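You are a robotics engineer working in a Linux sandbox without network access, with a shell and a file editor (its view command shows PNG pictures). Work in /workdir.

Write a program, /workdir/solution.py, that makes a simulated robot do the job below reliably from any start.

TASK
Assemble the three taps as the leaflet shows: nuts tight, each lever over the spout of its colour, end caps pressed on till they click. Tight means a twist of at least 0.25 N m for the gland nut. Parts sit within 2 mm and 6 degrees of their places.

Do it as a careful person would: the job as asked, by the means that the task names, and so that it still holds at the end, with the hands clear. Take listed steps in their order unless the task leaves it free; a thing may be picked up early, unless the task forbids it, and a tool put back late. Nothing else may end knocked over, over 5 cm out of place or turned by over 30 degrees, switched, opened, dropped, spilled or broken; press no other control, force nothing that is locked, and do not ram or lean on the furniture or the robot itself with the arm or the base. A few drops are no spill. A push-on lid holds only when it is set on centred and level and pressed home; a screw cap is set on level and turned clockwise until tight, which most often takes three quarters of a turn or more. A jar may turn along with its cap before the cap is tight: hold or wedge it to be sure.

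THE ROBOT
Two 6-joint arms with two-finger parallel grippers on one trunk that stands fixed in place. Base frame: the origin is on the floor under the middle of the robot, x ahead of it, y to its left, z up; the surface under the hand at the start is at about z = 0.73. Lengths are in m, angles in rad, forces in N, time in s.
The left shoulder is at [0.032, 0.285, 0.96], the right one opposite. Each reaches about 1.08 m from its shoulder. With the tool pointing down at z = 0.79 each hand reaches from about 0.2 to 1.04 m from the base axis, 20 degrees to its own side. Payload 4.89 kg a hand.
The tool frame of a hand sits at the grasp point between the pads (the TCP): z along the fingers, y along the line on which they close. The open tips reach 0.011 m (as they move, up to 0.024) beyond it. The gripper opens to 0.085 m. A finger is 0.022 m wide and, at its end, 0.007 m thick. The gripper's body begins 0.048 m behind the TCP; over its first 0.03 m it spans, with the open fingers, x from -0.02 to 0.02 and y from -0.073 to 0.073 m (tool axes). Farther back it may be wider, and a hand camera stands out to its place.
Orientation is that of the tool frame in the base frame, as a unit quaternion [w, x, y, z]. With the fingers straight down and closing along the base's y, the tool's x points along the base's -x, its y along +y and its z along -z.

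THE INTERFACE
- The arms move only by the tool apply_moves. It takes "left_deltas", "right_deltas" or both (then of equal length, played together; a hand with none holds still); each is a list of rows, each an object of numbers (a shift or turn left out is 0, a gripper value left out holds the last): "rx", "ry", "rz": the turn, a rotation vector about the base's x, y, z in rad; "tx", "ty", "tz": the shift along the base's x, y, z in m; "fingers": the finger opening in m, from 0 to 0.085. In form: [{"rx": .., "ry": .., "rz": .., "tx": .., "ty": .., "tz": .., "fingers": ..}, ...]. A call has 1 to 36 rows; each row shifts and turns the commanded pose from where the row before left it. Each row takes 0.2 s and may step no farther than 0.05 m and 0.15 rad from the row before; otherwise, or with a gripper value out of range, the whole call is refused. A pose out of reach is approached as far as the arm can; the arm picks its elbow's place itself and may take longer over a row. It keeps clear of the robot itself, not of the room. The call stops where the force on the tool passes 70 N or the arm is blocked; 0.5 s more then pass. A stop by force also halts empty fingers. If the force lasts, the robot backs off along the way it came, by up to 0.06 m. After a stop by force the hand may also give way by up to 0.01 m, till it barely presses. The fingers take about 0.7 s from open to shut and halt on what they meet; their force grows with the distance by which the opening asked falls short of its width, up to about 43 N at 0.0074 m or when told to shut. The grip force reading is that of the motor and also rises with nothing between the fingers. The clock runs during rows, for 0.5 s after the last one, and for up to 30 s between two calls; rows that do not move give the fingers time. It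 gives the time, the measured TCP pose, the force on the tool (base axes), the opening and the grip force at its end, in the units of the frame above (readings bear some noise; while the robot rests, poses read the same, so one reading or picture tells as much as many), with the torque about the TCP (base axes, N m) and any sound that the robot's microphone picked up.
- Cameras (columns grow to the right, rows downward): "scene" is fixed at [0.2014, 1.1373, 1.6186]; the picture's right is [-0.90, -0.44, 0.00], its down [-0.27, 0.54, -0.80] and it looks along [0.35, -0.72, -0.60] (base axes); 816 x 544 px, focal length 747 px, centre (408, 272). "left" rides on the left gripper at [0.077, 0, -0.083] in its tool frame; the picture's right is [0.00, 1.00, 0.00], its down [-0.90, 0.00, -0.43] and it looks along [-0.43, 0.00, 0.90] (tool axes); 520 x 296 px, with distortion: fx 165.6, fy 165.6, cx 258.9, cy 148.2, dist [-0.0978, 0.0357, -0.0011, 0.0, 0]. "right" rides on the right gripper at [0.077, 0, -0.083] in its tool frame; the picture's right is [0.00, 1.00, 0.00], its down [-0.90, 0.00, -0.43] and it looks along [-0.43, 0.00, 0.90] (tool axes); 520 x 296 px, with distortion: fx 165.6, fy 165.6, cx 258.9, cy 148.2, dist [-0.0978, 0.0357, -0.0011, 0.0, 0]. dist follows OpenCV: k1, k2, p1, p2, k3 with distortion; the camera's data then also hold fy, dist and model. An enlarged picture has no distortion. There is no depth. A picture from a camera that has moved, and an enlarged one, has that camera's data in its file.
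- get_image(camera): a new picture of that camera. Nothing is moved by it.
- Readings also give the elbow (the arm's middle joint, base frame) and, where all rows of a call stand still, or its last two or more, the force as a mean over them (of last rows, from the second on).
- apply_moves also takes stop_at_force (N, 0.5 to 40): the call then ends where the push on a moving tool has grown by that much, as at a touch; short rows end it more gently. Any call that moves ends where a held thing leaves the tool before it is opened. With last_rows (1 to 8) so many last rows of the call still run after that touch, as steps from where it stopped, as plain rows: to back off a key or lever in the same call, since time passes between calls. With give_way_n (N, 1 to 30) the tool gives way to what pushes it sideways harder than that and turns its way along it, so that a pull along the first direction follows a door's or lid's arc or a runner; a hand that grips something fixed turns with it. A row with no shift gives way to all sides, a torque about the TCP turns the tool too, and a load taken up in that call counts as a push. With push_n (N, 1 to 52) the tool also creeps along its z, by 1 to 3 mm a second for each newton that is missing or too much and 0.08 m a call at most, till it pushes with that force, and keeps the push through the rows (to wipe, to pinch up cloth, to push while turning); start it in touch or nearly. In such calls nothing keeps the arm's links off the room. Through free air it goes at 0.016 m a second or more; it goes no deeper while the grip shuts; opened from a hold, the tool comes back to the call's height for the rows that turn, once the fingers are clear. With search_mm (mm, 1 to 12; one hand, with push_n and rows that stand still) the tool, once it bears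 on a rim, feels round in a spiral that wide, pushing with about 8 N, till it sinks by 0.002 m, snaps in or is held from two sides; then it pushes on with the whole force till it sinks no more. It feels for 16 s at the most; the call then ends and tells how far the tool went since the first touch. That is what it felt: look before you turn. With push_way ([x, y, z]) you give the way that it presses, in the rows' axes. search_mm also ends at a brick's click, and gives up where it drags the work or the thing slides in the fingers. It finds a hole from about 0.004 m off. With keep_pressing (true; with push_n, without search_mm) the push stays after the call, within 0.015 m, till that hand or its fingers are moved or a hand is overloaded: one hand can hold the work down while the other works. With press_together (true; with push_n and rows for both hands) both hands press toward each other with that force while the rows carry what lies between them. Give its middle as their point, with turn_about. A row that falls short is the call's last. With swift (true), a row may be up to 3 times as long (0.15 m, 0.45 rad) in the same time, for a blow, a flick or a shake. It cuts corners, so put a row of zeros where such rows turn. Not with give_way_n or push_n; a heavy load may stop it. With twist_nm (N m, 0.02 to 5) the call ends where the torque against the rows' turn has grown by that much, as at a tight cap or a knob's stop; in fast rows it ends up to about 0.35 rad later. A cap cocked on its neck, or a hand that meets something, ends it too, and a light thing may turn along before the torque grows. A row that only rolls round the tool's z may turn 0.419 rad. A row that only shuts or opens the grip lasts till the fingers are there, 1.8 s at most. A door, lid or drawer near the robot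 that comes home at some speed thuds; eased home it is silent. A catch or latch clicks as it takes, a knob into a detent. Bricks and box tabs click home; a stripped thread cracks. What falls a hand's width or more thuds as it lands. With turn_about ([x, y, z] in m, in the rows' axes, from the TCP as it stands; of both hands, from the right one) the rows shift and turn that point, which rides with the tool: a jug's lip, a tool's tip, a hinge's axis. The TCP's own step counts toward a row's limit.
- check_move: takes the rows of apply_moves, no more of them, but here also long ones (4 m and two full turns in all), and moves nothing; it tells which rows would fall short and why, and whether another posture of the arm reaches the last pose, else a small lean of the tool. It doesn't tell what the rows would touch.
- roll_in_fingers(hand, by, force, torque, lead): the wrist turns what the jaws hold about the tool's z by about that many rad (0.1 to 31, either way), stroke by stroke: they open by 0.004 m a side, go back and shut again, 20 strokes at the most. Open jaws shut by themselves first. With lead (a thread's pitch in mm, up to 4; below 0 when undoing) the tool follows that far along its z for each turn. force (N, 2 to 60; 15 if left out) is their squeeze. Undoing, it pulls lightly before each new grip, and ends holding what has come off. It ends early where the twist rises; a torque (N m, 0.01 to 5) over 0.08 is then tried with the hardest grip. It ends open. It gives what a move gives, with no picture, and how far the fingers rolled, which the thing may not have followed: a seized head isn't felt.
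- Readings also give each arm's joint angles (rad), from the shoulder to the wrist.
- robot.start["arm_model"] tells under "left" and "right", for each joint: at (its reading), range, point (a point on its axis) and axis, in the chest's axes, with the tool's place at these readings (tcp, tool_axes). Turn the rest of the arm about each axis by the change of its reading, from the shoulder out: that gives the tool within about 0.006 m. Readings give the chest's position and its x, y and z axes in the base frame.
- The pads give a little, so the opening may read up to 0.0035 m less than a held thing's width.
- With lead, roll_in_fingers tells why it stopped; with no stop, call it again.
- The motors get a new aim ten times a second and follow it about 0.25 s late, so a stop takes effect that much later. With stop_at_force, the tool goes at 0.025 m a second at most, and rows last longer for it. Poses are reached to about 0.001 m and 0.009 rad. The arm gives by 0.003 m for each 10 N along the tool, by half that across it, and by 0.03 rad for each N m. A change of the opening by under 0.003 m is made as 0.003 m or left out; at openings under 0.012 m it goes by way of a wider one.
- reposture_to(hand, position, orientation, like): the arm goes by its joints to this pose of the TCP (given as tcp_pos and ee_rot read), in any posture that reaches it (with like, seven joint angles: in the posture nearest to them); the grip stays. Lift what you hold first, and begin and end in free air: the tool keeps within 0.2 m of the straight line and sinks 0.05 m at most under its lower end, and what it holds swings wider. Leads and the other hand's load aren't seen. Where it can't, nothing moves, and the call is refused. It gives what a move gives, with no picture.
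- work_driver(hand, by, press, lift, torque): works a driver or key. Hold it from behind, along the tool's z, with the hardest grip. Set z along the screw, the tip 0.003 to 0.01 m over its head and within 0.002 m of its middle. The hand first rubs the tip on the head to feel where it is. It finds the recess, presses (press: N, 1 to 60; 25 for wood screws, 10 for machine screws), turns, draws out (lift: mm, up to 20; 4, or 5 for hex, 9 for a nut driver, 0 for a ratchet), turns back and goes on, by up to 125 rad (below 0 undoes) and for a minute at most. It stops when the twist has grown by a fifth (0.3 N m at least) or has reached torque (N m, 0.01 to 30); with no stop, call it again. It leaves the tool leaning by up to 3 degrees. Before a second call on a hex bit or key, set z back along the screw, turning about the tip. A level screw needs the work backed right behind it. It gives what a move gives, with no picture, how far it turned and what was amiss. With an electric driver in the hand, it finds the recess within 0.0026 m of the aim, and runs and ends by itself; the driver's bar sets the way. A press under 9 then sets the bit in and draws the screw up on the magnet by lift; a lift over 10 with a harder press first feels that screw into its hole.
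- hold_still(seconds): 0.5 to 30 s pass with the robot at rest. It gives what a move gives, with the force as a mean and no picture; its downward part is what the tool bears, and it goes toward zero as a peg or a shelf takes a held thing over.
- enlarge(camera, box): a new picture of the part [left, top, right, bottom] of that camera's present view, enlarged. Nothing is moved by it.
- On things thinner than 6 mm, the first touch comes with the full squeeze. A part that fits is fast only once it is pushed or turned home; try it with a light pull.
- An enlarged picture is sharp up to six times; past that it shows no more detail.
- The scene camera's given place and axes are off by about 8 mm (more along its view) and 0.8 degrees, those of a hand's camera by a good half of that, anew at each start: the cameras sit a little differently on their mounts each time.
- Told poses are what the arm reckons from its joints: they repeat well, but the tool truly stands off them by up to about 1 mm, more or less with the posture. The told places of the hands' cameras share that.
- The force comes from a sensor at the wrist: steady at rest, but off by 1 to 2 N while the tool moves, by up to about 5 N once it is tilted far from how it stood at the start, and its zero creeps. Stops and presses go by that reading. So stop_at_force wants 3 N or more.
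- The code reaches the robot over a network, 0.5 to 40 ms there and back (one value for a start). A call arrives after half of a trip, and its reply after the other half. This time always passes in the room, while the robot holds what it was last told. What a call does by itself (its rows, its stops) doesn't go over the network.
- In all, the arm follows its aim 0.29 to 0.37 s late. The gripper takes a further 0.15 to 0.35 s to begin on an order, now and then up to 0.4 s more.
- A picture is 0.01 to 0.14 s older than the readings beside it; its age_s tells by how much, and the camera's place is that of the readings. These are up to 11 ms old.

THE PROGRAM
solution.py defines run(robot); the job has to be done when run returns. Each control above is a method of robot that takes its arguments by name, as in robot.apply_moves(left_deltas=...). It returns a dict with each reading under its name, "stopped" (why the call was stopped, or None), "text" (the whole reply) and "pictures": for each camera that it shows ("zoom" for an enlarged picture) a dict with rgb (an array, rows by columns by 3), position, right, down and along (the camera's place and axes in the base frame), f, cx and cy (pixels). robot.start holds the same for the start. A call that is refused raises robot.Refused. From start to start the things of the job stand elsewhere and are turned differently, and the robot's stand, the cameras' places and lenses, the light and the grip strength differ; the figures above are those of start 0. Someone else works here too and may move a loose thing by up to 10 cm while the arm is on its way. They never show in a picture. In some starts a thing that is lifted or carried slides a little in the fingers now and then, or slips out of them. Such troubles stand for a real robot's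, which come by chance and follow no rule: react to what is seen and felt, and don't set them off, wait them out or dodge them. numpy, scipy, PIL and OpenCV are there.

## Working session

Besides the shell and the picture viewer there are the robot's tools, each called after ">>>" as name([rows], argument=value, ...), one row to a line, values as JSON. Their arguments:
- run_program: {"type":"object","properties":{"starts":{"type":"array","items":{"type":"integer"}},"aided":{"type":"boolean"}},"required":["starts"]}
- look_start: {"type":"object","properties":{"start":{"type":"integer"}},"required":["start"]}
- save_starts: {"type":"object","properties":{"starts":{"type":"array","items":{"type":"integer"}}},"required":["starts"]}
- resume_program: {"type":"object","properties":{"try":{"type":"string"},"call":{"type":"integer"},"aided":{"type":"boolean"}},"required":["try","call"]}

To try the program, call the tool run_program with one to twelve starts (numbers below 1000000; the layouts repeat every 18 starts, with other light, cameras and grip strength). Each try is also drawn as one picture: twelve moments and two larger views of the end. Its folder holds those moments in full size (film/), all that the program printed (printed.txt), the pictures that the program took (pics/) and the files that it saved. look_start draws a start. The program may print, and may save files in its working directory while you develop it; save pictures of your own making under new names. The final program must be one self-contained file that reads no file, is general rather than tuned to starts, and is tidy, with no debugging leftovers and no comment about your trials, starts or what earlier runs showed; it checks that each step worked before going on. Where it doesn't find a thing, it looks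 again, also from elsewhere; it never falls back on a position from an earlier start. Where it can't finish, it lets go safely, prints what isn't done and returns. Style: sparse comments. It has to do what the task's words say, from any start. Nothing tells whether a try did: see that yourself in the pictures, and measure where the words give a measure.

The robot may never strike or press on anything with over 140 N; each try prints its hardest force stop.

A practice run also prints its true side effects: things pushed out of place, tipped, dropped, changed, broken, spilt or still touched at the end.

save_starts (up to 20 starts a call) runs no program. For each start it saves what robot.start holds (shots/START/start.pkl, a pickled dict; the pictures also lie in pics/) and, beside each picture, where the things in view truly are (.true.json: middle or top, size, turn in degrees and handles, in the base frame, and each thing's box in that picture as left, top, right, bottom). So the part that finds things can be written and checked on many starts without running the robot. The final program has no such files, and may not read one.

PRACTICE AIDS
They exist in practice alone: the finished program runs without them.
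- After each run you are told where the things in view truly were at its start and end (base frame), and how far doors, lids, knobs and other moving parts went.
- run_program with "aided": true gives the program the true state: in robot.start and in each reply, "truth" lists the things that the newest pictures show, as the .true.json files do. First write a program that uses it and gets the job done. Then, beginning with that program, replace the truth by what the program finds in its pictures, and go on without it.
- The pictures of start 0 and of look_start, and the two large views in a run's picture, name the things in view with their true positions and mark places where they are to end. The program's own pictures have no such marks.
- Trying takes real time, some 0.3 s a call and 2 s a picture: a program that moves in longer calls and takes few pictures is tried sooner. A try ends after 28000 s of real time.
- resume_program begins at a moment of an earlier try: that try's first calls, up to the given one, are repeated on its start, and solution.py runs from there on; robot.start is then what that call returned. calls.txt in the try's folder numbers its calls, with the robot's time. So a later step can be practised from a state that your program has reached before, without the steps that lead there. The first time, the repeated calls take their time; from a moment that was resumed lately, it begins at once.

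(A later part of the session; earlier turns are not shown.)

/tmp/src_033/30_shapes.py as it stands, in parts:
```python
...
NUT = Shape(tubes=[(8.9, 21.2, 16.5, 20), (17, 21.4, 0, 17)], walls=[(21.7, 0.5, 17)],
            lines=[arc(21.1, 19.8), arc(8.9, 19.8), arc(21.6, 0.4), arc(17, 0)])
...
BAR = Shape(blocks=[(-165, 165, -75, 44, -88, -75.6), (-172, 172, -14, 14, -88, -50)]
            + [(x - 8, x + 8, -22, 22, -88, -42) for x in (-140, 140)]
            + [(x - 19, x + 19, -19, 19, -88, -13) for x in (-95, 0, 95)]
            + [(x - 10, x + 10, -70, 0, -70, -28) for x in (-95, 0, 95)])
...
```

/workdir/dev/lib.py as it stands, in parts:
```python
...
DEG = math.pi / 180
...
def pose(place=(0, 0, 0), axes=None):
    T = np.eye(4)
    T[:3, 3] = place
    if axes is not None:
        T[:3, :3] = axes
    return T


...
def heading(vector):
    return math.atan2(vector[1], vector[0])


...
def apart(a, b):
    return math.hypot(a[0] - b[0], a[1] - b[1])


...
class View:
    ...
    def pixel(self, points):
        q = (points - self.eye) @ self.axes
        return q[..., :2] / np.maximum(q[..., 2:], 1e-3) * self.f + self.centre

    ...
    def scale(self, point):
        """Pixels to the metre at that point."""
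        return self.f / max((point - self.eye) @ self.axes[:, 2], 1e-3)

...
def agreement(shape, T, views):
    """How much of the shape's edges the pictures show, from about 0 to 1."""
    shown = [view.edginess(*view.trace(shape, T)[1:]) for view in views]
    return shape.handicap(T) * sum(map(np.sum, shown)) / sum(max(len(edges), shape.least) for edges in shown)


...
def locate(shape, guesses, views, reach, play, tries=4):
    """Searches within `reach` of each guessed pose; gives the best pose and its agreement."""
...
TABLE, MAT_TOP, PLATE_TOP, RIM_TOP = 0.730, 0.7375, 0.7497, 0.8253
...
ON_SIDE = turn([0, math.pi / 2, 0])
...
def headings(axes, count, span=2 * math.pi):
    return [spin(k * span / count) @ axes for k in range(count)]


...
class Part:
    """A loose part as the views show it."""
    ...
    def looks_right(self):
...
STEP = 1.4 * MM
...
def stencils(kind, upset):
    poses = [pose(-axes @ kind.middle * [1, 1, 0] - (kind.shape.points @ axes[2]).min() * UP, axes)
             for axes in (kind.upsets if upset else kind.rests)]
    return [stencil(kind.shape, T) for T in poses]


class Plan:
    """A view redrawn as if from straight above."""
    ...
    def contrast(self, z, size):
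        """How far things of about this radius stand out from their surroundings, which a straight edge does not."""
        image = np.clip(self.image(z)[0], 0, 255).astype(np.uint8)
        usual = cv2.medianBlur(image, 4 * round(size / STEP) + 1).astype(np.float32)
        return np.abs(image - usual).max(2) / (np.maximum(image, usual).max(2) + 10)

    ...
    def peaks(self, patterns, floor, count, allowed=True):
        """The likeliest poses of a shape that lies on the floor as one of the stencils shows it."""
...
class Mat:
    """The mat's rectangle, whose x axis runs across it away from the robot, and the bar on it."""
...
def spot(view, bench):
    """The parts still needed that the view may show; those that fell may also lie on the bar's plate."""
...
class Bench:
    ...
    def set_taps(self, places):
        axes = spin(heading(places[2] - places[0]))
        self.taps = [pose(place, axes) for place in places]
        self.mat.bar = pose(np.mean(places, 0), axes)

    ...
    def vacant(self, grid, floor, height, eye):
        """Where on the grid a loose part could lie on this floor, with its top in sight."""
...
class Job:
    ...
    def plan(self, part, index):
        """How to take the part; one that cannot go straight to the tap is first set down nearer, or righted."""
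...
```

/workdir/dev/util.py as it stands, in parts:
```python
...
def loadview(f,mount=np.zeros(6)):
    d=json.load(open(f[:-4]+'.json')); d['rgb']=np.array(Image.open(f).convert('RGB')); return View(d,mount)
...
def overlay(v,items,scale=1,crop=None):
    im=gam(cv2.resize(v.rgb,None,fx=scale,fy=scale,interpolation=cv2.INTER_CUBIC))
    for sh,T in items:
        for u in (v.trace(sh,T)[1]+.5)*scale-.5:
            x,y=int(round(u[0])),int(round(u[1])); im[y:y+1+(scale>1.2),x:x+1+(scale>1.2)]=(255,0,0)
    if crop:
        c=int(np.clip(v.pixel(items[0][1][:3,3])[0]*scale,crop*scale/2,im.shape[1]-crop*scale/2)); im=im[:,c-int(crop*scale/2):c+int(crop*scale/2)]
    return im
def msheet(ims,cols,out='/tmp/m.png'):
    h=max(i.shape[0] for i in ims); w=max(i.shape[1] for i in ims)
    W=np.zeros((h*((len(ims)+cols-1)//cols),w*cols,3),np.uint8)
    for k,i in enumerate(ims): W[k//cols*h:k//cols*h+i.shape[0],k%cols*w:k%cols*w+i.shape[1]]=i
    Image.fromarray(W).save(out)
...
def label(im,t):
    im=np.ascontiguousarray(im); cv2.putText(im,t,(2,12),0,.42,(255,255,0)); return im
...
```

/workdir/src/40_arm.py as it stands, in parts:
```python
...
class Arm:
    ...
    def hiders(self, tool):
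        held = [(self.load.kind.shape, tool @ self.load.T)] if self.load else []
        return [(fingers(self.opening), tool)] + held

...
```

```bash
cd /workdir; cat > /tmp/d301.py <<'EOF'
import sys; sys.path.insert(0,'/workdir/dev')
from util import *
mat = Mat(np.array([[0, 0], [1, 1], [0, 1.]])); mat.T = pose([.7039,.2409, MAT_TOP]); mat.half = np.array([.3499,.9175]) / 2
b=Bench(mat); b.set_taps(np.array([782.9,332.5,825.7,772.6,238.1,825.6,762.2,143.6,825.6]).reshape(3,3)*1e-3)
b.stages=[3,3,2]; b.fallen={NUTS}; b.leaflet_span=(-.2,.2)
P=np.array([0.677,0.133,0.752])
L=np.array([3.7,.3,2.8,5.6,-2.9,1.6])*1e-3
def V(n):
    f=glob.glob('/workdir/runs/043_start301/pics/%03d_zoom.png'%n)[0]
    v=loadview(f,L); v.hiders.append((BAR,b.bar)); return v
def pp(p): return '%s %s tilt%.0f yaw%.0f s%.2f w%.2f sh%.2f' % (p.kind.name, p.middle * 1000, p.tilt / DEG, heading(p.T[:3, 2]) / DEG, p.score, p.warmth, p.shade)
if __name__=='__main__':
  for n in (361,369,378,385,416,456):
    v=V(n); plan=Plan(v); kind=NUTS; floor=MAT_TOP-.002
    allowed = b.vacant(plan.grid, floor, kind.height, v.eye)
    marked = cv2.blur(plan.contrast(floor + 0.01, kind.size), (round(kind.size / STEP),) * 2) > 0.1
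    cell=np.unravel_index(np.linalg.norm(plan.grid-P[:2],axis=2).argmin(),allowed.shape)
    print(n,'eye',v.eye*1000,'allowed',allowed[cell],'marked',marked[cell])
    for pk in plan.peaks(stencils(kind, True), floor, 8, allowed & marked):
        if apart(pk[:3,3],P)<0.04:
            p=Part(kind,pk,[v]); print('   peak',pp(p),p.looks_right())
    for p in spot(v,b):
        if p.kind is NUTS: print('   spot',pp(p))
EOF
python3 /tmp/d301.py; cat src/20_vision.py; grep -n "NUT\|^CAP\|^PLATE\|^BAR" -A2 src/30_shapes.py
```

```text
361 eye [ 617.12  243.99 1060.5 ] allowed True marked True
   peak gland nut [660.07 139.07 757.09] tilt90 yaw-90 s0.12 w0.32 sh0.49 False
   peak gland nut [657.27 119.47 757.09] tilt90 yaw-113 s0.19 w0.21 sh1.78 True
369 eye [ 681.75  138.64 1060.41] allowed True marked True
378 eye [ 711.12  222.84 1060.8 ] allowed True marked True
   peak gland nut [677.14 119.8  757.09] tilt90 yaw180 s0.44 w0.36 sh0.56 True
   spot gland nut [675.64 117.78 758.3 ] tilt92 yaw-5 s0.70 w0.37 sh0.70
385 eye [ 709.62  321.85 1060.59] allowed True marked True
   peak gland nut [657.51 116.05 757.09] tilt90 yaw-135 s0.39 w0.36 sh1.32 True
   peak gland nut [668.71 132.85 757.09] tilt90 yaw68 s0.21 w0.37 sh0.62 True
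   spot gland nut [662.16 117.2  757.98] tilt96 yaw-130 s0.65 w0.37 sh1.31
416 eye [ 605.46  120.45 1060.4 ] allowed True marked True
   peak gland nut [659.36 118.39 757.09] tilt90 yaw68 s0.33 w0.33 sh2.00 True
456 eye [ 720.34  323.2  1060.  ] allowed True marked True
   peak gland nut [658.29 116.04 757.09] tilt90 yaw-135 s0.43 w0.37 sh1.30 True
   peak gland nut [669.49 132.84 757.09] tilt90 yaw68 s0.28 w0.36 sh0.66 True
   spot gland nut [662.26 118.09 758.39] tilt96 yaw-131 s0.66 w0.37 sh1.26

# ---------------------------------------------------------------- pictures and edge fitting

class View:
    """An enlarged picture and its camera, corrected by the measured error of the mount."""

    def __init__(self, picture, mount, camera=np.eye(4)):
        self.rgb = picture["rgb"].astype(np.float32)
        self.smooth = cv2.GaussianBlur(self.rgb, (0, 0), 0.8)
        self.size = np.array(self.rgb.shape[1::-1])
        self.f = picture["f"]
        self.centre = np.array([picture["cx"], picture["cy"]]) - 0.5
        self.told = camera_pose(picture)
        self.tool = self.told @ inverse(camera)
        self.hiders = []
        self.fields = {}
        self.mount = mount
        self.remount(mount)

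    def remount(self, mount):
        T = self.told @ pose(mount[:3], turn(mount[3:]))
        self.eye, self.axes = T[:3, 3], T[:3, :3]

    def pixel(self, points):
        q = (points - self.eye) @ self.axes
        return q[..., :2] / np.maximum(q[..., 2:], 1e-3) * self.f + self.centre

    def ray(self, uv):
        xy = (uv - self.centre) / self.f
        return np.concatenate([xy, np.ones_like(xy[..., :1])], -1) @ self.axes.T

    def on_level(self, uv, z):
        ray = self.ray(uv)
        return self.eye + ray * (z - self.eye[2]) / np.minimum(ray[..., 2:], -1e-3)

    def scale(self, point):
        """Pixels to the metre at that point."""
        return self.f / max((point - self.eye) @ self.axes[:, 2], 1e-3)

    def shows(self, uv, margin=3):
        return ((uv > margin) & (uv < self.size - 1 - margin)).all(-1)

    def sample(self, uv):
        uv = uv.astype(np.float32)
        return cv2.remap(self.smooth, uv[..., 0], uv[..., 1], cv2.INTER_LINEAR, borderMode=cv2.BORDER_REPLICATE)

    def field(self, shrink):
        if shrink not in self.fields:
            size = self.size // shrink
            whole = self.rgb[:size[1] * shrink, :size[0] * shrink]
            self.fields[shrink] = edge_field(cv2.resize(whole, tuple(size), interpolation=cv2.INTER_AREA))
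        return self.fields[shrink]

    def edginess(self, uv, normals):
        u, v = np.rint(uv).astype(int).T
        return (self.field(1)[v, u] * doubled(normals)).real

    def trace(self, shape, T):
        """The shape's edges in sight: their points, pixels and unit normals in the picture."""
        points, ways = shape.edges(T, self.eye)
        uv = self.pixel(points)
        step = self.pixel(points + 1e-4 * ways) - uv
        length = np.linalg.norm(step, axis=1)
        keep = self.shows(uv) & (length > 0.3e-4 * self.scale(T[:3, 3]))
        keep[keep] = unhidden(points[keep], self.eye, self.hiders)
        return points[keep], uv[keep], step[keep][:, ::-1] * [1, -1] / length[keep, None]


def unhidden(points, eye, hiders):
    seen = np.ones(len(points), bool)
    for shape, T in hiders:
        seen &= ~shape.hides(carry(inverse(T), points), carry(inverse(T), eye))
    return seen


def camera_pose(picture):
    axes = np.array([picture["right"], picture["down"], picture["along"]]).T
    return pose(picture["position"], Rotation.from_matrix(axes).as_matrix())


def edge_field(image, valid=None):
    """Complex picture: the size is near 1 on a clear edge, the angle twice that of its normal."""
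    image = cv2.GaussianBlur(image, (0, 0), 0.8)
    slope = (cv2.Sobel(image, -1, 1, 0) + 1j * cv2.Sobel(image, -1, 0, 1)) / 8
    square, energy = (slope * slope).sum(2), (np.abs(slope) ** 2).sum(2)
    parts = cv2.GaussianBlur(np.dstack([square.real, square.imag, energy]).astype(np.float32), (0, 0), 0.8)
    grain = np.percentile(parts[..., 2] if valid is None else parts[..., 2][valid], 35)
    floor = 2.5 * grain + 0.3 + 0.15 * cv2.GaussianBlur(parts[..., 2], (0, 0), 3)
    return ((parts[..., 0] + 1j * parts[..., 1]) / (parts[..., 2] + floor)).astype(np.complex64)


def doubled(normals):
    return ((normals[:, 0] - 1j * normals[:, 1]) ** 2).astype(np.complex64)


def agreement(shape, T, views):
    """How much of the shape's edges the pictures show, from about 0 to 1."""
    shown = [view.edginess(*view.trace(shape, T)[1:]) for view in views]
    return shape.handicap(T) * sum(map(np.sum, shown)) / sum(max(len(edges), shape.least) for edges in shown)


def showing_through(shape, T, views, cover):
    """The same for just those edges that the cover, a shape with its pose, would hide."""
    shown = []
    for view in views:
        points, uv, normals = view.trace(shape, T)
        shown += [*view.edginess(uv, normals)[~unhidden(points, view.eye, [cover])]]
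    return sum(shown) / max(len(shown), 10)


def slide(shape, T, view, reach):
    """The best shift of the shape across the picture: its score and the pixel of the shape's origin."""
    scale = view.scale(T[:3, 3])
    shrink = max(1, round(scale * 0.55 * MM))
    field = view.field(shrink)
    _, uv, normals = view.trace(shape, T)
    origin = view.pixel(T[:3, 3])
    if len(uv) < shape.least / 2:
        return 0.0, origin
    stride = 1 + len(uv) // 160
    u, v = np.rint((uv[::stride] + 0.5) / shrink - 0.5).astype(int).T
    span = math.ceil(reach * scale / shrink)
    windows = np.lib.stride_tricks.sliding_window_view(np.pad(field, span + 1), (2 * span + 1,) * 2)
    scores = np.tensordot(doubled(normals[::stride]), windows[v + 1, u + 1], 1).real
    row, column = np.unravel_index(scores.argmax(), scores.shape)
    return scores.max() / max(len(u), shape.least / stride), origin + shrink * np.array([column - span, row - span])


def nearest_edges(view, uv, normals, span):
    """For each point, the distance along its normal to the likeliest edge, and that edge's weight."""
    steps = np.arange(-span - 2, span + 3)
    line = uv[:, None] + steps[:, None] * normals[:, None]
    sideways = normals[:, None, ::-1] * [1, -1]
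    colours = sum(view.sample(line + k * sideways) for k in (-3, -1.5, 0, 1.5, 3)) / 5
    slope = np.linalg.norm(colours[:, 2:] - colours[:, :-2], axis=2) / 2
    before, at, after = slope[:, :-2], slope[:, 1:-1], slope[:, 2:]
    merit = np.sqrt(at) * ((at >= before) & (at > after)) * np.exp(-0.7 * (steps[2:-2] / span) ** 2)
    pick = np.arange(len(uv)), merit.argmax(1)
    fraction = 0.5 * (before[pick] - after[pick]) / np.minimum(before[pick] - 2 * at[pick] + after[pick], -1e-6)
    weight = (merit[pick] > 0) * at[pick] ** 2 / (at[pick] ** 2 + 9)
    return steps[2:-2][pick[1]] + np.clip(fraction, -0.5, 0.5), weight


def refine(shape, T, views, play, prior):
    """Draws the shape onto the edges. `play` is the spread round `prior`, in shifts and turns of its own axes."""
    for span in (1.0, 0.8, 0.6, 0.5, 0.4, 0.3, 0.3, 0.3):
        rows, gaps, weights = [], [], []
        for view in views:
            points, uv, normals = view.trace(shape, T)
            if not len(uv):
                continue
            scale = view.scale(T[:3, 3])
            gap, weight = nearest_edges(view, uv, normals, max(2, round(span * MM * scale)))
            q = (points - view.eye) @ view.axes
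            pull = np.c_[normals, -(normals * q[:, :2]).sum(1) / q[:, 2]] * view.f / q[:, 2:] @ view.axes.T
            rows.append(np.c_[pull @ T[:3, :3], np.cross(points - T[:3, 3], pull) @ T[:3, :3]])
            gaps.append(gap)
            weights.append(weight)
        if not rows:
            break
        rows, gaps, weights = np.vstack(rows), np.concatenate(gaps), np.concatenate(weights)
        offset = inverse(T) @ prior
        back = np.r_[offset[:3, 3], turn_vector(offset)]
        stiffness = np.diag(1 / np.square(play))
        step = np.zeros(6)
        for softness in (12, 6, 3):
            w = 0.1 * weights / (1 + ((gaps - rows @ step) / (softness * span * 0.7)) ** 2)
            step = np.linalg.solve(rows.T @ (rows * w[:, None]) + stiffness, rows.T @ (w * gaps) + stiffness @ back)
        T = T @ pose(step[:3], turn(step[3:]))
    return T


def locate(shape, guesses, views, reach, play, tries=4):
    """Searches within `reach` of each guessed pose; gives the best pose and its agreement."""
    starts = []
    for guess in guesses:
        normal = guess[:3, :3] @ np.diag(np.square(0.5 * MM / np.array(play[:3]))) @ guess[:3, :3].T
        score, target = 0.0, normal @ guess[:3, 3]
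        for view in views:
            share, uv = slide(shape, guess, view, reach)
            ray = view.ray(uv) / np.linalg.norm(view.ray(uv))
            across = np.eye(3) - np.outer(ray, ray)
            score, normal, target = score + share, normal + across, target + across @ view.eye
        starts.append((score * shape.handicap(guess), pose(np.linalg.solve(normal, target), guess[:3, :3]), guess))
    starts.sort(key=lambda start: -start[0])
    fits = [refine(shape, T, views, play, guess) for _, T, guess in starts[:tries]]
    scores = [agreement(shape, T, views) for T in fits]
    return fits[int(np.argmax(scores))], max(scores)


class MountFit:
    """Solves for the error of a camera's mount, and for the places of the marks that it sees from many sides."""

    def __init__(self, marks, mount):
        self.marks, self.mount, self.views, self.sights = marks, mount.copy(), [], []
        self.places = self.guessed = np.array([T[:3, 3] for _, T in marks])

    def misfit(self, x):
        strayed = (x[6:].reshape(-1, 3) - self.guessed) / [0.015, 0.015, 0.001]
        errors = [x[:6] / np.r_[0.003, 0.003, 0.006, [0.5 * DEG] * 3], strayed.ravel()]
        for index, view, uv in self.sights:
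            view.remount(x[:6])
            place = x[6:].reshape(-1, 3)[index]
            error = (view.pixel(place) - uv) / view.scale(place) / (0.25 * MM)
            errors.append(error / (1 + error @ error / 16) ** 0.25)
        return np.concatenate(errors)

    def add(self, views, reach=None):
        reach = reach or (0.015 if len(self.sights) < 4 * len(self.marks) else 0.003)
        for index, view in views:
            view.remount(self.mount)
            (shape, T), ray = self.marks[index], self.places[index] - view.eye
            guesses = [pose(view.eye + ray * (1 + further / np.linalg.norm(ray)), T[:3, :3])
                       for further in np.linspace(-1.2, 1.2, 7) * reach]
            T, score = locate(shape, guesses, [view], reach, [0.02] * 3 + [0.01] * 3, 3)
            if score > 0.35:
                self.sights.append((index, view, view.pixel(T[:3, 3])))
        self.views += views
        x = least_squares(self.misfit, np.r_[self.mount, self.places.ravel()], x_scale=MM).x
        self.mount, self.places = x[:6], x[6:].reshape(-1, 3)

    def holds(self):
        """Goes through all the views once more; tells whether they agree."""
        views, self.views, self.sights = self.views, [], []
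        self.add(views, 0.0015)
        errors = np.abs(self.misfit(np.r_[self.mount, self.places.ravel()])[6 + self.places.size:])
        return len(self.sights) >= 4 * len(self.marks) and np.percentile(errors, 80) < 2
103:NUT = Shape(tubes=[(8.9, 21.2, 16.5, 20), (17, 21.4, 0, 17)], walls=[(21.7, 0.5, 17)],
104-            lines=[arc(21.1, 19.8), arc(8.9, 19.8), arc(21.6, 0.4), arc(17, 0)])
105-COLLAR = Shape(tubes=[(8.6, 19, 0, 8), (8.6, 14.9, 7, 11)], walls=[(19, 0.5, 7.5)],
--
110:CAP = Shape(tubes=[(0, 9.5, 0, 9.2), (0, 8, 9, 10.8)], walls=[(9.6, 0.5, 9)],
111-            lines=[arc(8, 10.8), arc(9.6, 9.2), arc(9.3, 0), arc(4.05, 0)])
112-# A housing's origin is in the middle of its rim, with the slots along x and the spout along -y.
--
116:BAR = Shape(blocks=[(-165, 165, -75, 44, -88, -75.6), (-172, 172, -14, 14, -88, -50)]
117-            + [(x - 8, x + 8, -22, 22, -88, -42) for x in (-140, 140)]
118-            + [(x - 19, x + 19, -19, 19, -88, -13) for x in (-95, 0, 95)]
--
120:PLATE = BAR.blocks[0]
121-
122-
```

```bash
cd /workdir; grep -n "truth\|nut" runs/043_start301/printed.txt | head; ls runs/043_start301 | head -20; grep -n "gland nut" runs/043_start301/trace.txt | sed -n 1,80p | cut -c1-160 | tail -50
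```

```text
1:Tap 3: no further gland nut is to be seen.
2:Not done on tap 3: gland nut, collar, lever, end cap.
calls.txt
film
film.png
log.pkl
pics
printed.txt
solution.py
trace.txt
21:   150      gland nut [505.2 259.9 738.9] tilt0 yaw0 s1.09 w0.37 sh0.61
22:   150      gland nut [618.  660.8 746.7] tilt0 yaw0 s1.08 w0.34 sh2.07
23:   150      gland nut [543.7 386.3 747.3] tilt0 yaw0 s1.05 w0.34 sh2.75
127:   420 MOUNT gland nut 0  real 1012 cpu 118
128:   426   measured gland nut [507.7 259.7 744. ] tilt11 yaw1 s1.02 w0.38 sh1.22 [0.89, 0.77] moved 4.6 
144:   570 MOUNT gland nut 1  real 1173 cpu 120
145:   576   measured gland nut [544.  386.7 747.4] tilt0 yaw-0 s1.04 w0.37 sh1.79 [0.9, 0.79] moved 0.5 
162:   722 MOUNT gland nut 2  real 1356 cpu 123
163:   728   measured gland nut [617.7 660.7 748.2] tilt0 yaw0 s1.03 w0.41 sh2.17 [0.84, 0.81] moved 0.3 
177:   758      gland nut [784.7 203.6 759.5] tilt0 yaw0 s0.74 w0.46 sh1.15
190:   758 MOUNT gland nut 2  real 1408 cpu 138
191:   758 TROUBLE Missing('the gland nut cannot be taken where it lies', array([0.8, 0.2, 0.8])) 
194:   787      gland nut [803.5 244.7 759.5] tilt0 yaw0 s0.68 w0.36 sh1.12
195:   787      gland nut [784.7 203.6 759.5] tilt0 yaw0 s0.64 w0.46 sh1.15
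207:   787 MOUNT gland nut 2  real 1485 cpu 166
208:   787 TROUBLE Missing('the gland nut cannot be taken where it lies', array([0.8, 0.2, 0.8])) 
211:   825      gland nut [784.7 203.6 759.5] tilt0 yaw0 s0.64 w0.46 sh1.15
212:   825      gland nut [803.5 244.7 759.5] tilt0 yaw0 s0.58 w0.36 sh1.12
226:   825 MOUNT gland nut 2  real 1549 cpu 200
227:   825 TROUBLE Missing('the gland nut cannot be taken where it lies', array([0.8, 0.2, 0.8])) 
231:   921      gland nut [803.5 244.7 759.5] tilt0 yaw0 s0.58 w0.36 sh1.12
245:   921 MOUNT gland nut 2  real 1943 cpu 338
246:   921 TROUBLE Missing('the gland nut cannot be taken where it lies', array([0.8, 0.2, 0.8])) 
249:   961      gland nut [813.7 345.1 759.3] tilt0 yaw0 s0.62 w0.44 sh1.07
263:   961 MOUNT gland nut 2  real 2027 cpu 365
264:   961 TROUBLE Missing('the gland nut cannot be taken where it lies', array([0.8, 0.3, 0.8])) 
281:   996 MOUNT gland nut 2  real 2103 cpu 391
282:   996 TROUBLE Missing('no further gland nut is to be seen') 
299:  1084 MOUNT gland nut 2  real 2425 cpu 513
300:  1084 TROUBLE Missing('no further gland nut is to be seen') 
319:  1186 MOUNT gland nut 2  real 2650 cpu 604
320:  1186 TROUBLE Missing('no further gland nut is to be seen') 
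338:  1288 MOUNT gland nut 2  real 2897 cpu 723
339:  1288 TROUBLE Missing('no further gland nut is to be seen') 
358:  1390 MOUNT gland nut 2  real 3128 cpu 843
359:  1390 TROUBLE Missing('no further gland nut is to be seen') 
378:  1491 MOUNT gland nut 2  real 3310 cpu 936
379:  1491 TROUBLE Missing('no further gland nut is to be seen') 
399:  1592 MOUNT gland nut 2  real 3509 cpu 1055
400:  1592 TROUBLE Missing('no further gland nut is to be seen') 
419:  1694 MOUNT gland nut 2  real 3759 cpu 1184
517:  2000      gland nut [677.2 132.8 750.6] tilt2 yaw-180 s0.82 w0.52 sh0.85
518:  2000      gland nut [804.8 284.3 759.6] tilt0 yaw0 s0.62 w0.49 sh1.33
```

```bash
cd /workdir; cat > /tmp/e301.py <<'EOF'
from d301 import *
ims=[]
for n in (361,369,378,385,416,456,493,552,612,671,730,789):
    v=V(n); uv=v.pixel(P); h=int(0.05*v.scale(P))
    im=cv2.getRectSubPix(v.rgb,(2*h,2*h),tuple(map(float,uv)))
    ims.append(label(gam(cv2.resize(im,(330,330),interpolation=cv2.INTER_CUBIC)),'%d eye %s'%(n,(v.eye*1000).round())))
msheet(ims,4)
EOF
cd /tmp && python3 e301.py
```

```text
(no output)
```

View /tmp/m.png

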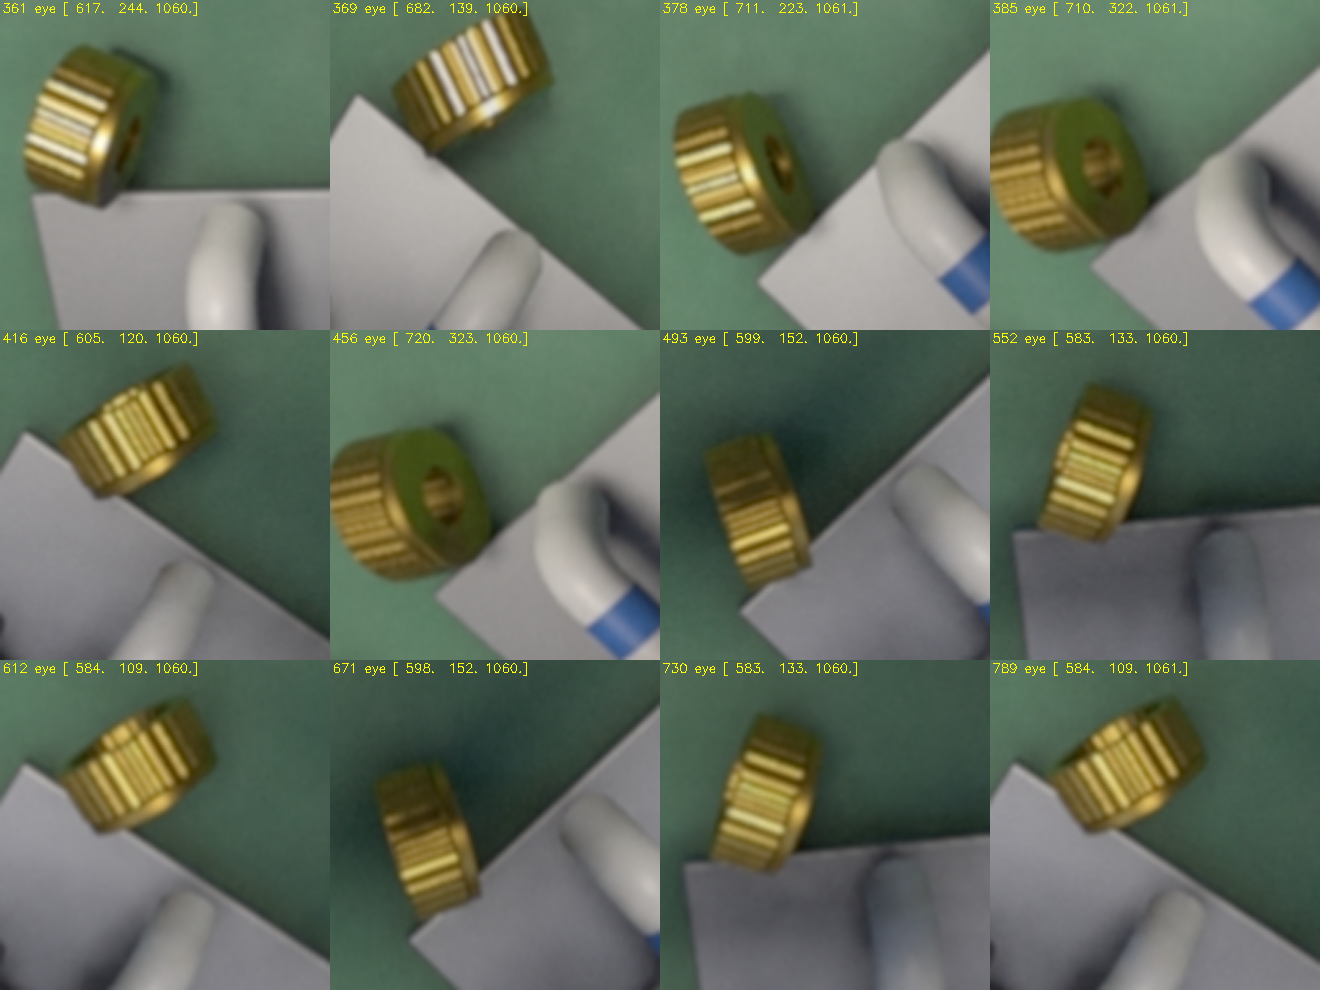

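```bash
cd /workdir; sed -n 1,125p src/30_shapes.py; cat > /tmp/f301.py <<'EOF'
from d301 import *
ns=(361,369,378,385,416,456,493,552,612,671,730,789)
vs=[V(n) for n in ns]
c=np.array([0.668,0.120,MAT_TOP+0.0217])
gs=[pose(c-a@NUTS.middle,a) for a in headings(ON_SIDE,24)]
t=time.time()
T,s=locate(NUT,gs,vs[:6],0.015,[0.02,0.02,0.02,0.1,0.1,0.1],6); print(time.time()-t)
p=Part(NUTS,T,vs); print(pp(p),[round(float(agreement(NUT,T,[v])/NUTS.usual),2) for v in vs], p.looks_right())
ims=[]
for n,v in zip(ns,vs):
    uv=v.pixel(p.middle); h=int(0.04*v.scale(P))
    o=overlay(v,[(NUT,T)],3)
    im=cv2.getRectSubPix(o,(6*h,6*h),tuple(map(float,uv*3)))
    ims.append(cv2.resize(im,(300,300),interpolation=cv2.INTER_AREA))
msheet(ims,4)
np.save('/tmp/T301.npy',T)
EOF
cd /tmp && python3 f301.py
```

```text
# ---------------------------------------------------------------- the things' shapes (given in mm)

class Shape:
    """Edges to look for, and the solids that can hide them.

    tubes: (inner radius, outer radius, z0, z1); blocks: (x0, x1, y0, y1, z0, z1);
    lines: polylines; walls: (radius, z0, z1), whose outline depends on the view.
    """

    def __init__(self, tubes=(), blocks=(), lines=(), walls=()):
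        self.tubes = np.array(tubes, float).reshape(-1, 4) * MM
        self.blocks = np.array(blocks, float).reshape(-1, 3, 2) * MM
        self.walls = np.array(walls, float).reshape(-1, 3) * MM
        self.points, self.ways = np.zeros((2, 0, 3))
        for line in lines:
            for a, b in itertools.pairwise(np.array(line, float)):
                length = np.linalg.norm(b - a)
                count = max(1, round(length))
                shares = (np.arange(count)[:, None] + 0.5) / count
                self.points = np.r_[self.points, (a + shares * (b - a)) * MM]
                self.ways = np.r_[self.ways, [(b - a) / length] * count]
        self.least = max(20, len(self.points) // 4)

    def under(self, other, z):
        """This shape with another one standing on it, its foot at height z."""
        both = Shape()
        both.tubes = np.r_[self.tubes, other.tubes + [0, 0, z, z]]
        both.blocks = np.r_[self.blocks, other.blocks + z * UP[:, None]]
        both.walls = np.r_[self.walls, other.walls + [0, z, z]]
        both.points, both.ways = np.r_[self.points, other.points + z * UP], np.r_[self.ways, other.ways]
        both.least = other.least
        return both

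    def handicap(self, T):
        """An upturned nut or collar shows fewer edges and is the easier fit, so it has to fit clearly better."""
        return 0.86 if T[2, 2] < -0.5 and self is not CAP else 1.0

    def hides(self, points, eye):
        """Whether the solids lie between each point and the eye, all in the shape's axes."""
        rays = eye - points
        rays /= np.linalg.norm(rays, axis=1)[:, None]
        hidden = np.zeros(len(points), bool)
        skin = 0.25 * MM
        with np.errstate(divide="ignore", invalid="ignore"):
            for block in self.blocks:
                ends = np.sort((block + [skin, -skin] - points[..., None]) / rays[..., None], 2)
                hidden |= np.maximum(ends[..., 0].max(1), 0) < ends[..., 1].min(1)
            flat = (rays[:, :2] ** 2).sum(1)
            nearest = -(points[:, :2] * rays[:, :2]).sum(1) / flat
            for inner, outer, z0, z1 in self.tubes:
                ends = np.sort((np.array([z0 + skin, z1 - skin]) - points[:, 2:]) / rays[:, 2:], 1)
                ends[:, 0] = np.maximum(ends[:, 0], 0)
                ranges = np.c_[ends, np.clip(nearest, ends[:, 0], ends[:, 1])]
                radii = np.linalg.norm(points[:, None, :2] + ranges[..., None] * rays[:, None, :2], axis=2)
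                hidden |= (ends[:, 0] < ends[:, 1]) & (radii.min(1) < outer - skin) & (radii.max(1) > inner + skin)
        return hidden

    def edges(self, T, eye):
        eye = carry(inverse(T), eye)
        points, ways = [self.points], [self.ways]
        for radius, z0, z1 in self.walls:
            if math.hypot(*eye[:2]) > 1.5 * radius:
                heights = np.arange(z0 + MM / 2, z1, MM)[:, None]
                for side in (-1, 1):
                    angle = heading(eye) + side * math.acos(radius / math.hypot(*eye[:2]))
                    points.append(radius * along(angle) + heights * UP)
                    ways.append(np.tile(UP, (len(heights), 1)))
        points, ways = np.vstack(points), np.vstack(ways)
        seen = ~self.hides(points, eye)
        return carry(T, points[seen]), ways[seen] @ T[:3, :3].T


def arc(radius, z, first=0.0, last=360.0, centre=(0, 0)):
    angles = np.radians(np.linspace(first, last, 2 + round(abs(last - first) * DEG * radius)))
    return np.c_[centre[0] + radius * np.cos(angles), centre[1] + radius * np.sin(angles), np.full_like(angles, z)]


def rectangle(x0, x1, y0, y1, z):
    return [(x0, y0, z), (x1, y0, z), (x1, y1, z), (x0, y1, z), (x0, y0, z)]


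def lever_outline(z):
    half = np.r_[[(0, 13.4, z)], arc(6.1, z, 90, 0, (7.3, 7.3)), arc(2.8, z, 0, -90, (10.6, -10.7)),
                 [(7.5, -13.5, z)], arc(5.5, z, 0, -90, (2, -46.6)), [(0, -52.1, z)]]
    return [half, half * [-1, 1, 1]]


SIGNS = (-1, 1)
SPINDLE = ([arc(7.9, 50), arc(7.1, 51.3), rectangle(-3.8, 3.8, -3.8, 3.8, 64.9), arc(2, 72.7)]
           + [[(3.8 * a, 3.8 * b, 51.3), (3.8 * a, 3.8 * b, 64.9)] for a in SIGNS for b in SIGNS])
LUGS = ([[(12 * a, -2.3, z), (15.6 * a, -2.3, z), (15.6 * a, 2.3, z), (12 * a, 2.3, z)]
         for a in SIGNS for z in (21.5, 25.7)]
        + [[(15.6 * a, 2.3 * b, 21.5), (15.6 * a, 2.3 * b, 25.7)] for a in SIGNS for b in SIGNS])
RING_EDGES = [arc(14.5, 0.4), arc(14.5, 7.3), arc(9.6, 7.8), arc(8.7, 6.7), arc(8.7, 0.8)]

# Each part has its origin in the middle of its foot; the lever's is under its socket, with the handle along -y.
CARTRIDGE = Shape(tubes=[(0, 11.8, 0, 26.2), (0, 7.9, 26, 50.5), (0, 2.8, 64.5, 72.4)],
                  blocks=[(-3.8, 3.8, -3.8, 3.8, 50, 64.9), (-15.6, 15.6, -2.3, 2.3, 21.5, 25.7)],
                  lines=[arc(11.8, 0), arc(11.8, 26.2), arc(7.9, 26.3)] + SPINDLE + LUGS,
                  walls=[(11.8, 0, 26), (7.9, 26.5, 50), (2.8, 65, 71)])
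RING = Shape(tubes=[(8.9, 14.5, 0, 7.6)], walls=[(14.5, 0.5, 7)], lines=RING_EDGES)
NUT = Shape(tubes=[(8.9, 21.2, 16.5, 20), (17, 21.4, 0, 17)], walls=[(21.7, 0.5, 17)],
            lines=[arc(21.1, 19.8), arc(8.9, 19.8), arc(21.6, 0.4), arc(17, 0)])
COLLAR = Shape(tubes=[(8.6, 19, 0, 8), (8.6, 14.9, 7, 11)], walls=[(19, 0.5, 7.5)],
               lines=[arc(8.6, 11), arc(14.9, 11), arc(19, 7.9), arc(19, 0), arc(8.8, 0)])
LEVER = Shape(blocks=[(-13.4, 13.4, -10.7, 7.3, 0, 13.3), (-11.4, 11.4, -13, 11.4, 0, 13.3),
                      (-7.5, 7.5, -46.6, 13.4, 0, 13.3), (-5.5, 5.5, -51, 0, 0, 13.3)],
              lines=lever_outline(0.3) + lever_outline(13.3))
CAP = Shape(tubes=[(0, 9.5, 0, 9.2), (0, 8, 9, 10.8)], walls=[(9.6, 0.5, 9)],
            lines=[arc(8, 10.8), arc(9.6, 9.2), arc(9.3, 0), arc(4.05, 0)])
# A housing's origin is in the middle of its rim, with the slots along x and the spout along -y.
HOUSING = Shape(tubes=[(13.75, 16.5, -13, 0), (12.6, 19, -60, -13)],
                lines=[arc(r, 0, a + 16, a + 164) for r in (16.5, 13.75) for a in (0, 180)])
# The bar's origin is that of its middle housing; its blocks are the plate, pipe, brackets, housings and spouts.
BAR = Shape(blocks=[(-165, 165, -75, 44, -88, -75.6), (-172, 172, -14, 14, -88, -50)]
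            + [(x - 8, x + 8, -22, 22, -88, -42) for x in (-140, 140)]
            + [(x - 19, x + 19, -19, 19, -88, -13) for x in (-95, 0, 95)]
            + [(x - 10, x + 10, -70, 0, -70, -28) for x in (-95, 0, 95)])
PLATE = BAR.blocks[0]


def oval_ring(width):
    """The ring, squeezed to this width along y."""
    return Shape(tubes=[(8.9, 13, 0, 7.6)], lines=[edge * [1, width / 0.029, 1] for edge in RING_EDGES])
1.2349011898040771
gland nut [662.85 117.67 759.34] tilt91 yaw59 s0.64 w0.37 sh1.72 [0.58, 0.61, 0.66, 0.76, 0.6, 0.78, 0.62, 0.57, 0.65, 0.56, 0.62, 0.6] True
```

View /tmp/m.png

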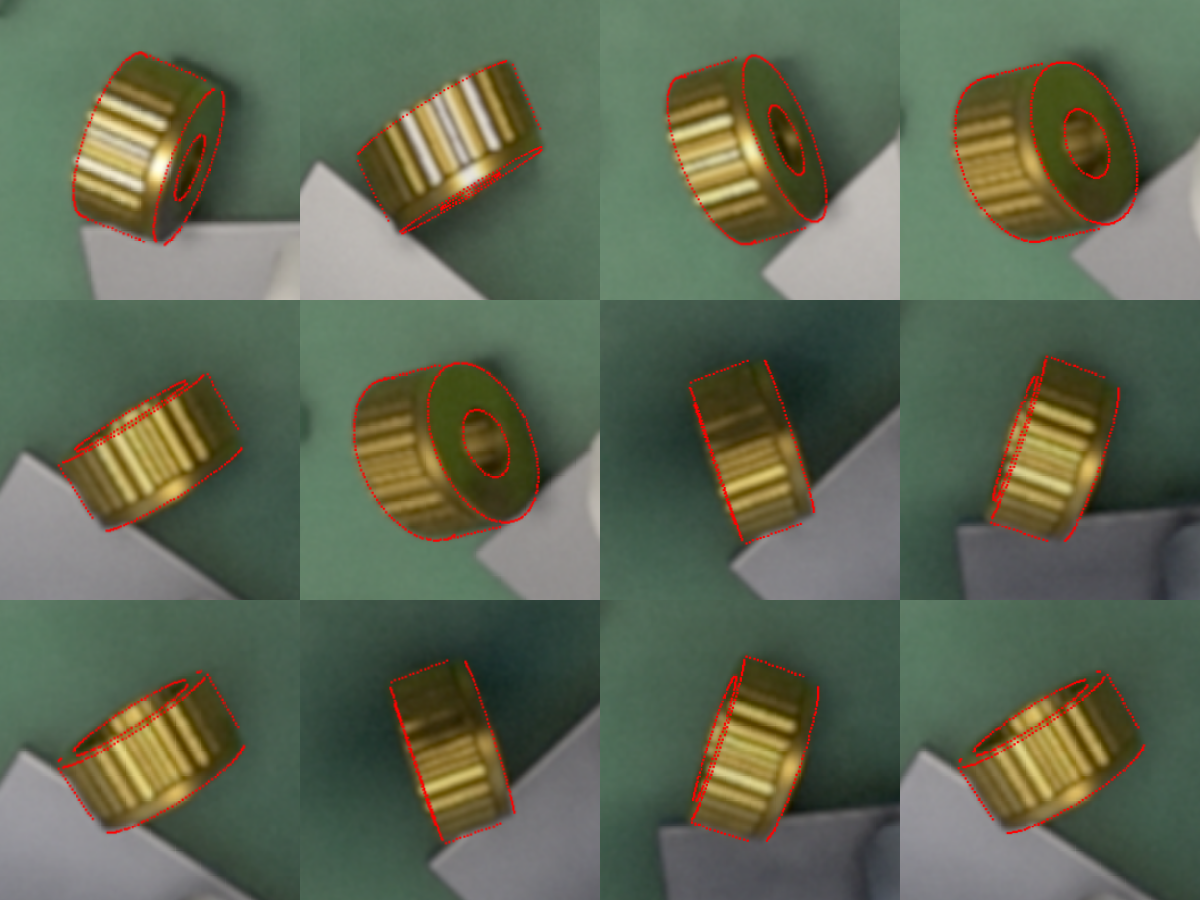

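```bash
cd /workdir; cat src/40_arm.py; ls dev
```

```text
# ---------------------------------------------------------------- one arm with its camera

class Arm:
    def __init__(self, robot, readings, side, mat):
        self.robot, self.readings, self.side = robot, readings, side
        model = robot.start["arm_model"][side]
        chest = pose(readings["chest position"], np.array(readings["chest axes"]).T)
        self.used = [i for i, axis in enumerate(model["axis"]) if any(axis)]
        self.zero = np.array(model["at"])[self.used]
        self.limits = np.array(model["range"])[self.used] + [0.08, -0.08]
        self.limits[2, 0] += 0.15
        self.hinges = carry(chest, model["point"])[self.used]
        self.hinge_axes = np.array(model["axis"])[self.used] @ chest[:3, :3].T
        self.zero_tool = chest @ pose(model["tcp"], Rotation.from_matrix(np.array(model["tool_axes"]).T).as_matrix())
        self.base = self.hinges[0]
        # Furniture may stand beside the bench, so the wrist keeps to a lane a little wider than the mat.
        ends = mat.T[1, 3] + (mat.half[1] + 0.235) * np.array(SIGNS)
        self.lane = np.sort(np.r_[ends, self.forward(self.joints)[2][1]])[[0, 2]]
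        self.rest = pose([self.base[0] + 0.26, self.base[1] * 1.35, TABLE + 0.34], downward(0))
        inward = (shifted(self.rest, [0, -share * self.base[1], 0]) for share in np.arange(0, 1.3, 0.05))
        self.gate = next(filter(self.reaches, inward), self.tool)
        self.parked = False
        self.lens = robot.start["pictures"][side]
        self.camera = inverse(self.tool) @ camera_pose(self.lens)
        self.mount = np.zeros(6)
        self.sounds = []
        self.load = None
        self.calibrated = False

    def reading(self, name):
        return np.array(self.readings[f"{self.side}_{name}"])

    @property
    def tool(self):
        w, x, y, z = self.reading("ee_rot")
        return pose(self.reading("tcp_pos"), Rotation.from_quat([x, y, z, w]).as_matrix())

    @property
    def opening(self):
        return float(self.reading("opening"))

    @property
    def joints(self):
        return self.reading("joint angles")[self.used]

    def forward(self, joints):
        """The tool's pose at these joint angles, its Jacobian and the wrist's place."""
        T, hinges, axes = np.eye(4), [], []
        for hinge, axis, angle in zip(self.hinges, self.hinge_axes, joints - self.zero):
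            hinges.append(carry(T, hinge))
            axes.append(T[:3, :3] @ axis)
            T = T @ turned(np.eye(4), turn(axis * angle), hinge)
        T = T @ self.zero_tool
        return T, np.c_[np.cross(axes, T[:3, 3] - np.array(hinges)), axes].T, hinges[3]

    def solve(self, goal):
        """The joint angles for this pose, or None where it is out of easy reach."""
        joints = self.zero.copy()
        joints[0] += self.hinge_axes[0, 2] * (heading(goal[:3, 3] - self.base)
                                              - heading(self.zero_tool[:3, 3] - self.base))
        joints[5] += turn_vector(inverse(self.forward(joints)[0]) @ goal)[2] * self.roll_sign
        for _ in range(25):
            T, jacobian, wrist = self.forward(joints)
            error = np.r_[goal[:3, 3] - T[:3, 3], turn_vector(goal[:3, :3] @ T[:3, :3].T)]
            if np.abs(error).max() < 1e-4:
                joints[5] = wrapped(joints[5])
                inside = ((joints > self.limits[:, 0]) & (joints < self.limits[:, 1])).all()
                easy = 0.4 < joints[4] < 2.75 and self.lane[0] <= wrist[1] <= self.lane[1]
                return joints if inside and easy else None
            step = np.linalg.solve(jacobian.T @ jacobian + 1e-5 * np.eye(6), jacobian.T @ error)
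            joints += step / max(1, np.abs(step).max() / 0.5)
            joints[2] = max(joints[2], 0.1)
        return None

    @property
    def roll_sign(self):
        return np.sign(self.hinge_axes[5] @ self.zero_tool[:3, 2])

    def reaches(self, *goals):
        return all(self.solve(goal) is not None for goal in goals)

    def within_reach(self, T):
        """The pose, drawn toward the arm's base until the arm gets there."""
        inward = along(heading(self.base - T[:3, 3]))
        nearer = (shifted(T, back * inward) for back in np.r_[0:0.04:0.004, 0.04:0.4:0.015])
        return next((T for T in nearer if self.reaches(T)), T)

    def outward(self, point):
        return heading(point - self.base)

    def askew(self, tool):
        """How far the hand is turned from facing away from the arm's base."""
        return abs(wrapped(facing_of(tool) - self.outward(tool[:3, 3])))

    def call(self, control, **arguments):
        reply = getattr(self.robot, control)(**arguments)
        self.readings.update(reply)
        self.sounds += re.findall(r"^heard: (.*)", reply["text"], re.MULTILINE)
        return reply

    def rows(self, rows, **options):
        """Plays the rows; tells why they were stopped, if they were."""
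        for first in range(0, len(rows), 36):
            stopped = self.call("apply_moves", **{f"{self.side}_deltas": rows[first:first + 36]}, **options)["stopped"]
            if stopped:
                return stopped
        return None

    def course(self, goals, stride):
        """For each goal, the poses on a straight line to it, turning the way that the wrist allows."""
        legs, T, joints = [], self.tool, self.joints
        for goal in goals:
            ahead = self.solve(goal)
            way = goal[:3, 3] - T[:3, 3]
            relative = T[:3, :3].T @ goal[:3, :3]
            swing = aligning(UP, relative[:, 2])
            roll = turn_vector(swing.T @ relative)[2]
            if ahead is not None:
                by_joint = (ahead[5] - joints[5]) * self.roll_sign
                roll += 2 * math.pi * round((by_joint - roll) / (2 * math.pi))
                joints = ahead
            swing = turn_vector(swing)
            count = math.ceil(max(np.linalg.norm(way) / stride, math.hypot(roll, *swing) / 0.14, 1))
            legs.append([pose(T[:3, 3] + way * share, T[:3, :3] @ turn(swing * share) @ spin(roll * share))
                         for share in np.arange(count + 1) / count])
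            T = goal
        return legs

    def go(self, *goals, stride=0.04, fingers=None, **options):
        """Moves through the goals, with a short halt at each."""
        legs = [[row(b[:3, 3] - a[:3, 3], turn_vector(b @ inverse(a))) for a, b in itertools.pairwise(leg)] + [row()]
                for leg in self.course(goals, stride)]
        if fingers is not None:
            legs[len(legs) // 2][0]["fingers"] = fingers
        return self.rows(sum(legs, []) + [row()] * (stride > 0.01), **options)

    def follow(self, route, fingers=None):
        """Moves through free air."""
        stride = 0.025 if self.load else 0.04
        stopped = self.go(*route, stride=stride, fingers=fingers)
        if not stopped and np.linalg.norm((self.tool - route[-1])[:3, 3]) > 0.003:
            stopped = self.go(route[-1], stride=stride)
        if stopped:
            raise Trouble(f"the {self.side} arm was stopped: {stopped}")

    def touch(self, way, force=5.0):
        """Feels its way that far; tells whether something stopped it."""
        return bool(self.go(shifted(self.tool, way), stride=0.003, stop_at_force=force))

    def push(self, force, **options):
        self.rows([row()] * 5, push_n=force, push_way=[0, 0, -1], **options)

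    def swing(self, point, angle, twist):
        """Turns slowly about the upright through the point, but no harder than with this twist."""
        count = 1 + int(abs(angle) / DEG)
        rows = [row(rotation=angle / count * UP)] * count
        self.rows(rows, turn_about=(point - self.tool[:3, 3]).tolist(), twist_nm=twist)

    def settle(self, goal, point):
        """Goes to the goal and trims what is left of the error at `point`, given in the tool's axes."""
        self.go(goal)
        for _ in range(3):
            error = carry(goal, point) - carry(self.tool, point)
            if np.linalg.norm(error[:2]) < 0.35 * MM:
                break
            self.rows([row(error + 2 * MM * UP), row(-2 * MM * UP)])

    def grip(self, opening):
        opening = float(min(opening, 0.085))
        for _ in range(3):
            if not self.rows([{"fingers": opening}]) and self.opening > opening - 0.002:
                break
        return self.opening

    def holds(self):
        return bool(self.load) and self.grips() and -0.005 < self.opening - self.load.width < 0.003

    def grips(self):
        return self.opening > 0.003 and self.reading("gripper_force") > 1

    def box(self, tool, points):
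        """The part of the camera's picture that holds these points, were the tool there."""
        x, y, z = carry(inverse(tool @ self.camera @ pose(self.mount[:3], turn(self.mount[3:]))), points).T
        x, y = x / np.maximum(z, 1e-3), y / np.maximum(z, 1e-3)
        k1, k2 = self.lens["dist"][:2]
        squared = np.minimum(x * x + y * y, 3)
        bend = self.lens["f"] * (1 + k1 * squared + k2 * squared ** 2)
        u, v = self.lens["cx"] + bend * x, self.lens["cy"] + bend * y
        return np.array([u.min(), v.min(), u.max(), v.max()])

    def sees(self, tool, point, radius):
        """Whether the point and its surroundings lie in the clear part of the picture, were the tool there."""
        camera = tool @ self.camera
        ray = point - camera[:3, 3]
        box = self.box(tool, point + radius * np.r_[camera[:3, :2].T, -camera[:3, :2].T])
        height, width = self.lens["rgb"].shape[:2]
        framed = box[0] > 0.15 * width and box[1] > 0 and box[2] < 0.85 * width and box[3] < 0.68 * height
        return framed and between(ray, -UP) < 55 * DEG

    def look(self, point, radius):
        """An enlarged picture of what lies within `radius` of the point."""
        camera = self.tool @ self.camera
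        box = self.box(self.tool, point + radius * np.r_[camera[:3, :2].T, -camera[:3, :2].T])
        size = np.array(self.lens["rgb"].shape[1::-1])
        half = np.minimum(size / 2, size * max((box[2:] - box[:2]) / size / 2))
        middle = np.clip((box[:2] + box[2:]) / 2, half, size - half)
        box = np.rint(np.r_[middle - half, middle + half]).astype(int).tolist()
        view = View(self.robot.enlarge(camera=self.side, box=box)["pictures"]["zoom"], self.mount, self.camera)
        view.hiders += self.hiders(view.tool)
        return view

    def hiders(self, tool):
        held = [(self.load.kind.shape, tool @ self.load.T)] if self.load else []
        return [(fingers(self.opening), tool)] + held

    def bulk(self, opening):
        """Boxes round the hand and what it holds."""
        if not self.load:
            return hand(opening)
        points = carry(self.load.T, self.load.kind.shape.points)
        return np.r_[hand(opening), [np.c_[points.min(0), points.max(0)]]]

    def eye(self, tool):
        return (tool @ self.camera)[:3, 3]


def tip_reach(opening):
    """How far the fingertips reach beyond the TCP."""
    return np.interp(opening / MM, [0, 18, 30, 44, 60, 85], [24, 24.2, 23.5, 21.6, 18.6, 11]) * MM


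def fingers(opening):
    inner, tip = opening / MM / 2 + 0.5, tip_reach(opening) / MM
    return Shape(blocks=[(-12, 12, y, y + 14, tip - 70, tip + 0.5) for y in (-inner - 14, inner)])


def hand(opening):
    """Boxes, in the tool's axes, that hold the fingers, the gripper, its camera and the wrist."""
    half = opening / MM / 2
    tiers = [(11, half + 8, 24), (12, half + 15, 6), (14, half + 24, -12), (20, 73, -35), (48, 48, -75), (68, 68, -170)]
    boxes = [(-x, x, -y, y, -320, z) for x, y, z in tiers] + [(0, 100, -25, 25, -135, -62)]
    return np.reshape(boxes, (-1, 3, 2)) * MM


def row(shift=(0, 0, 0), rotation=(0, 0, 0)):
    return dict(zip(("tx", "ty", "tz", "rx", "ry", "rz"), map(float, (*shift, *rotation))))

base.py
brief.py
build.sh
exp_twist.py
fake.py
fits.py
lib.py
meas.py
mkresume.py
mont.py
old_calibrate.py
show.py
sum.py
surv.py
trace.py
truthlog.py
util.py
```

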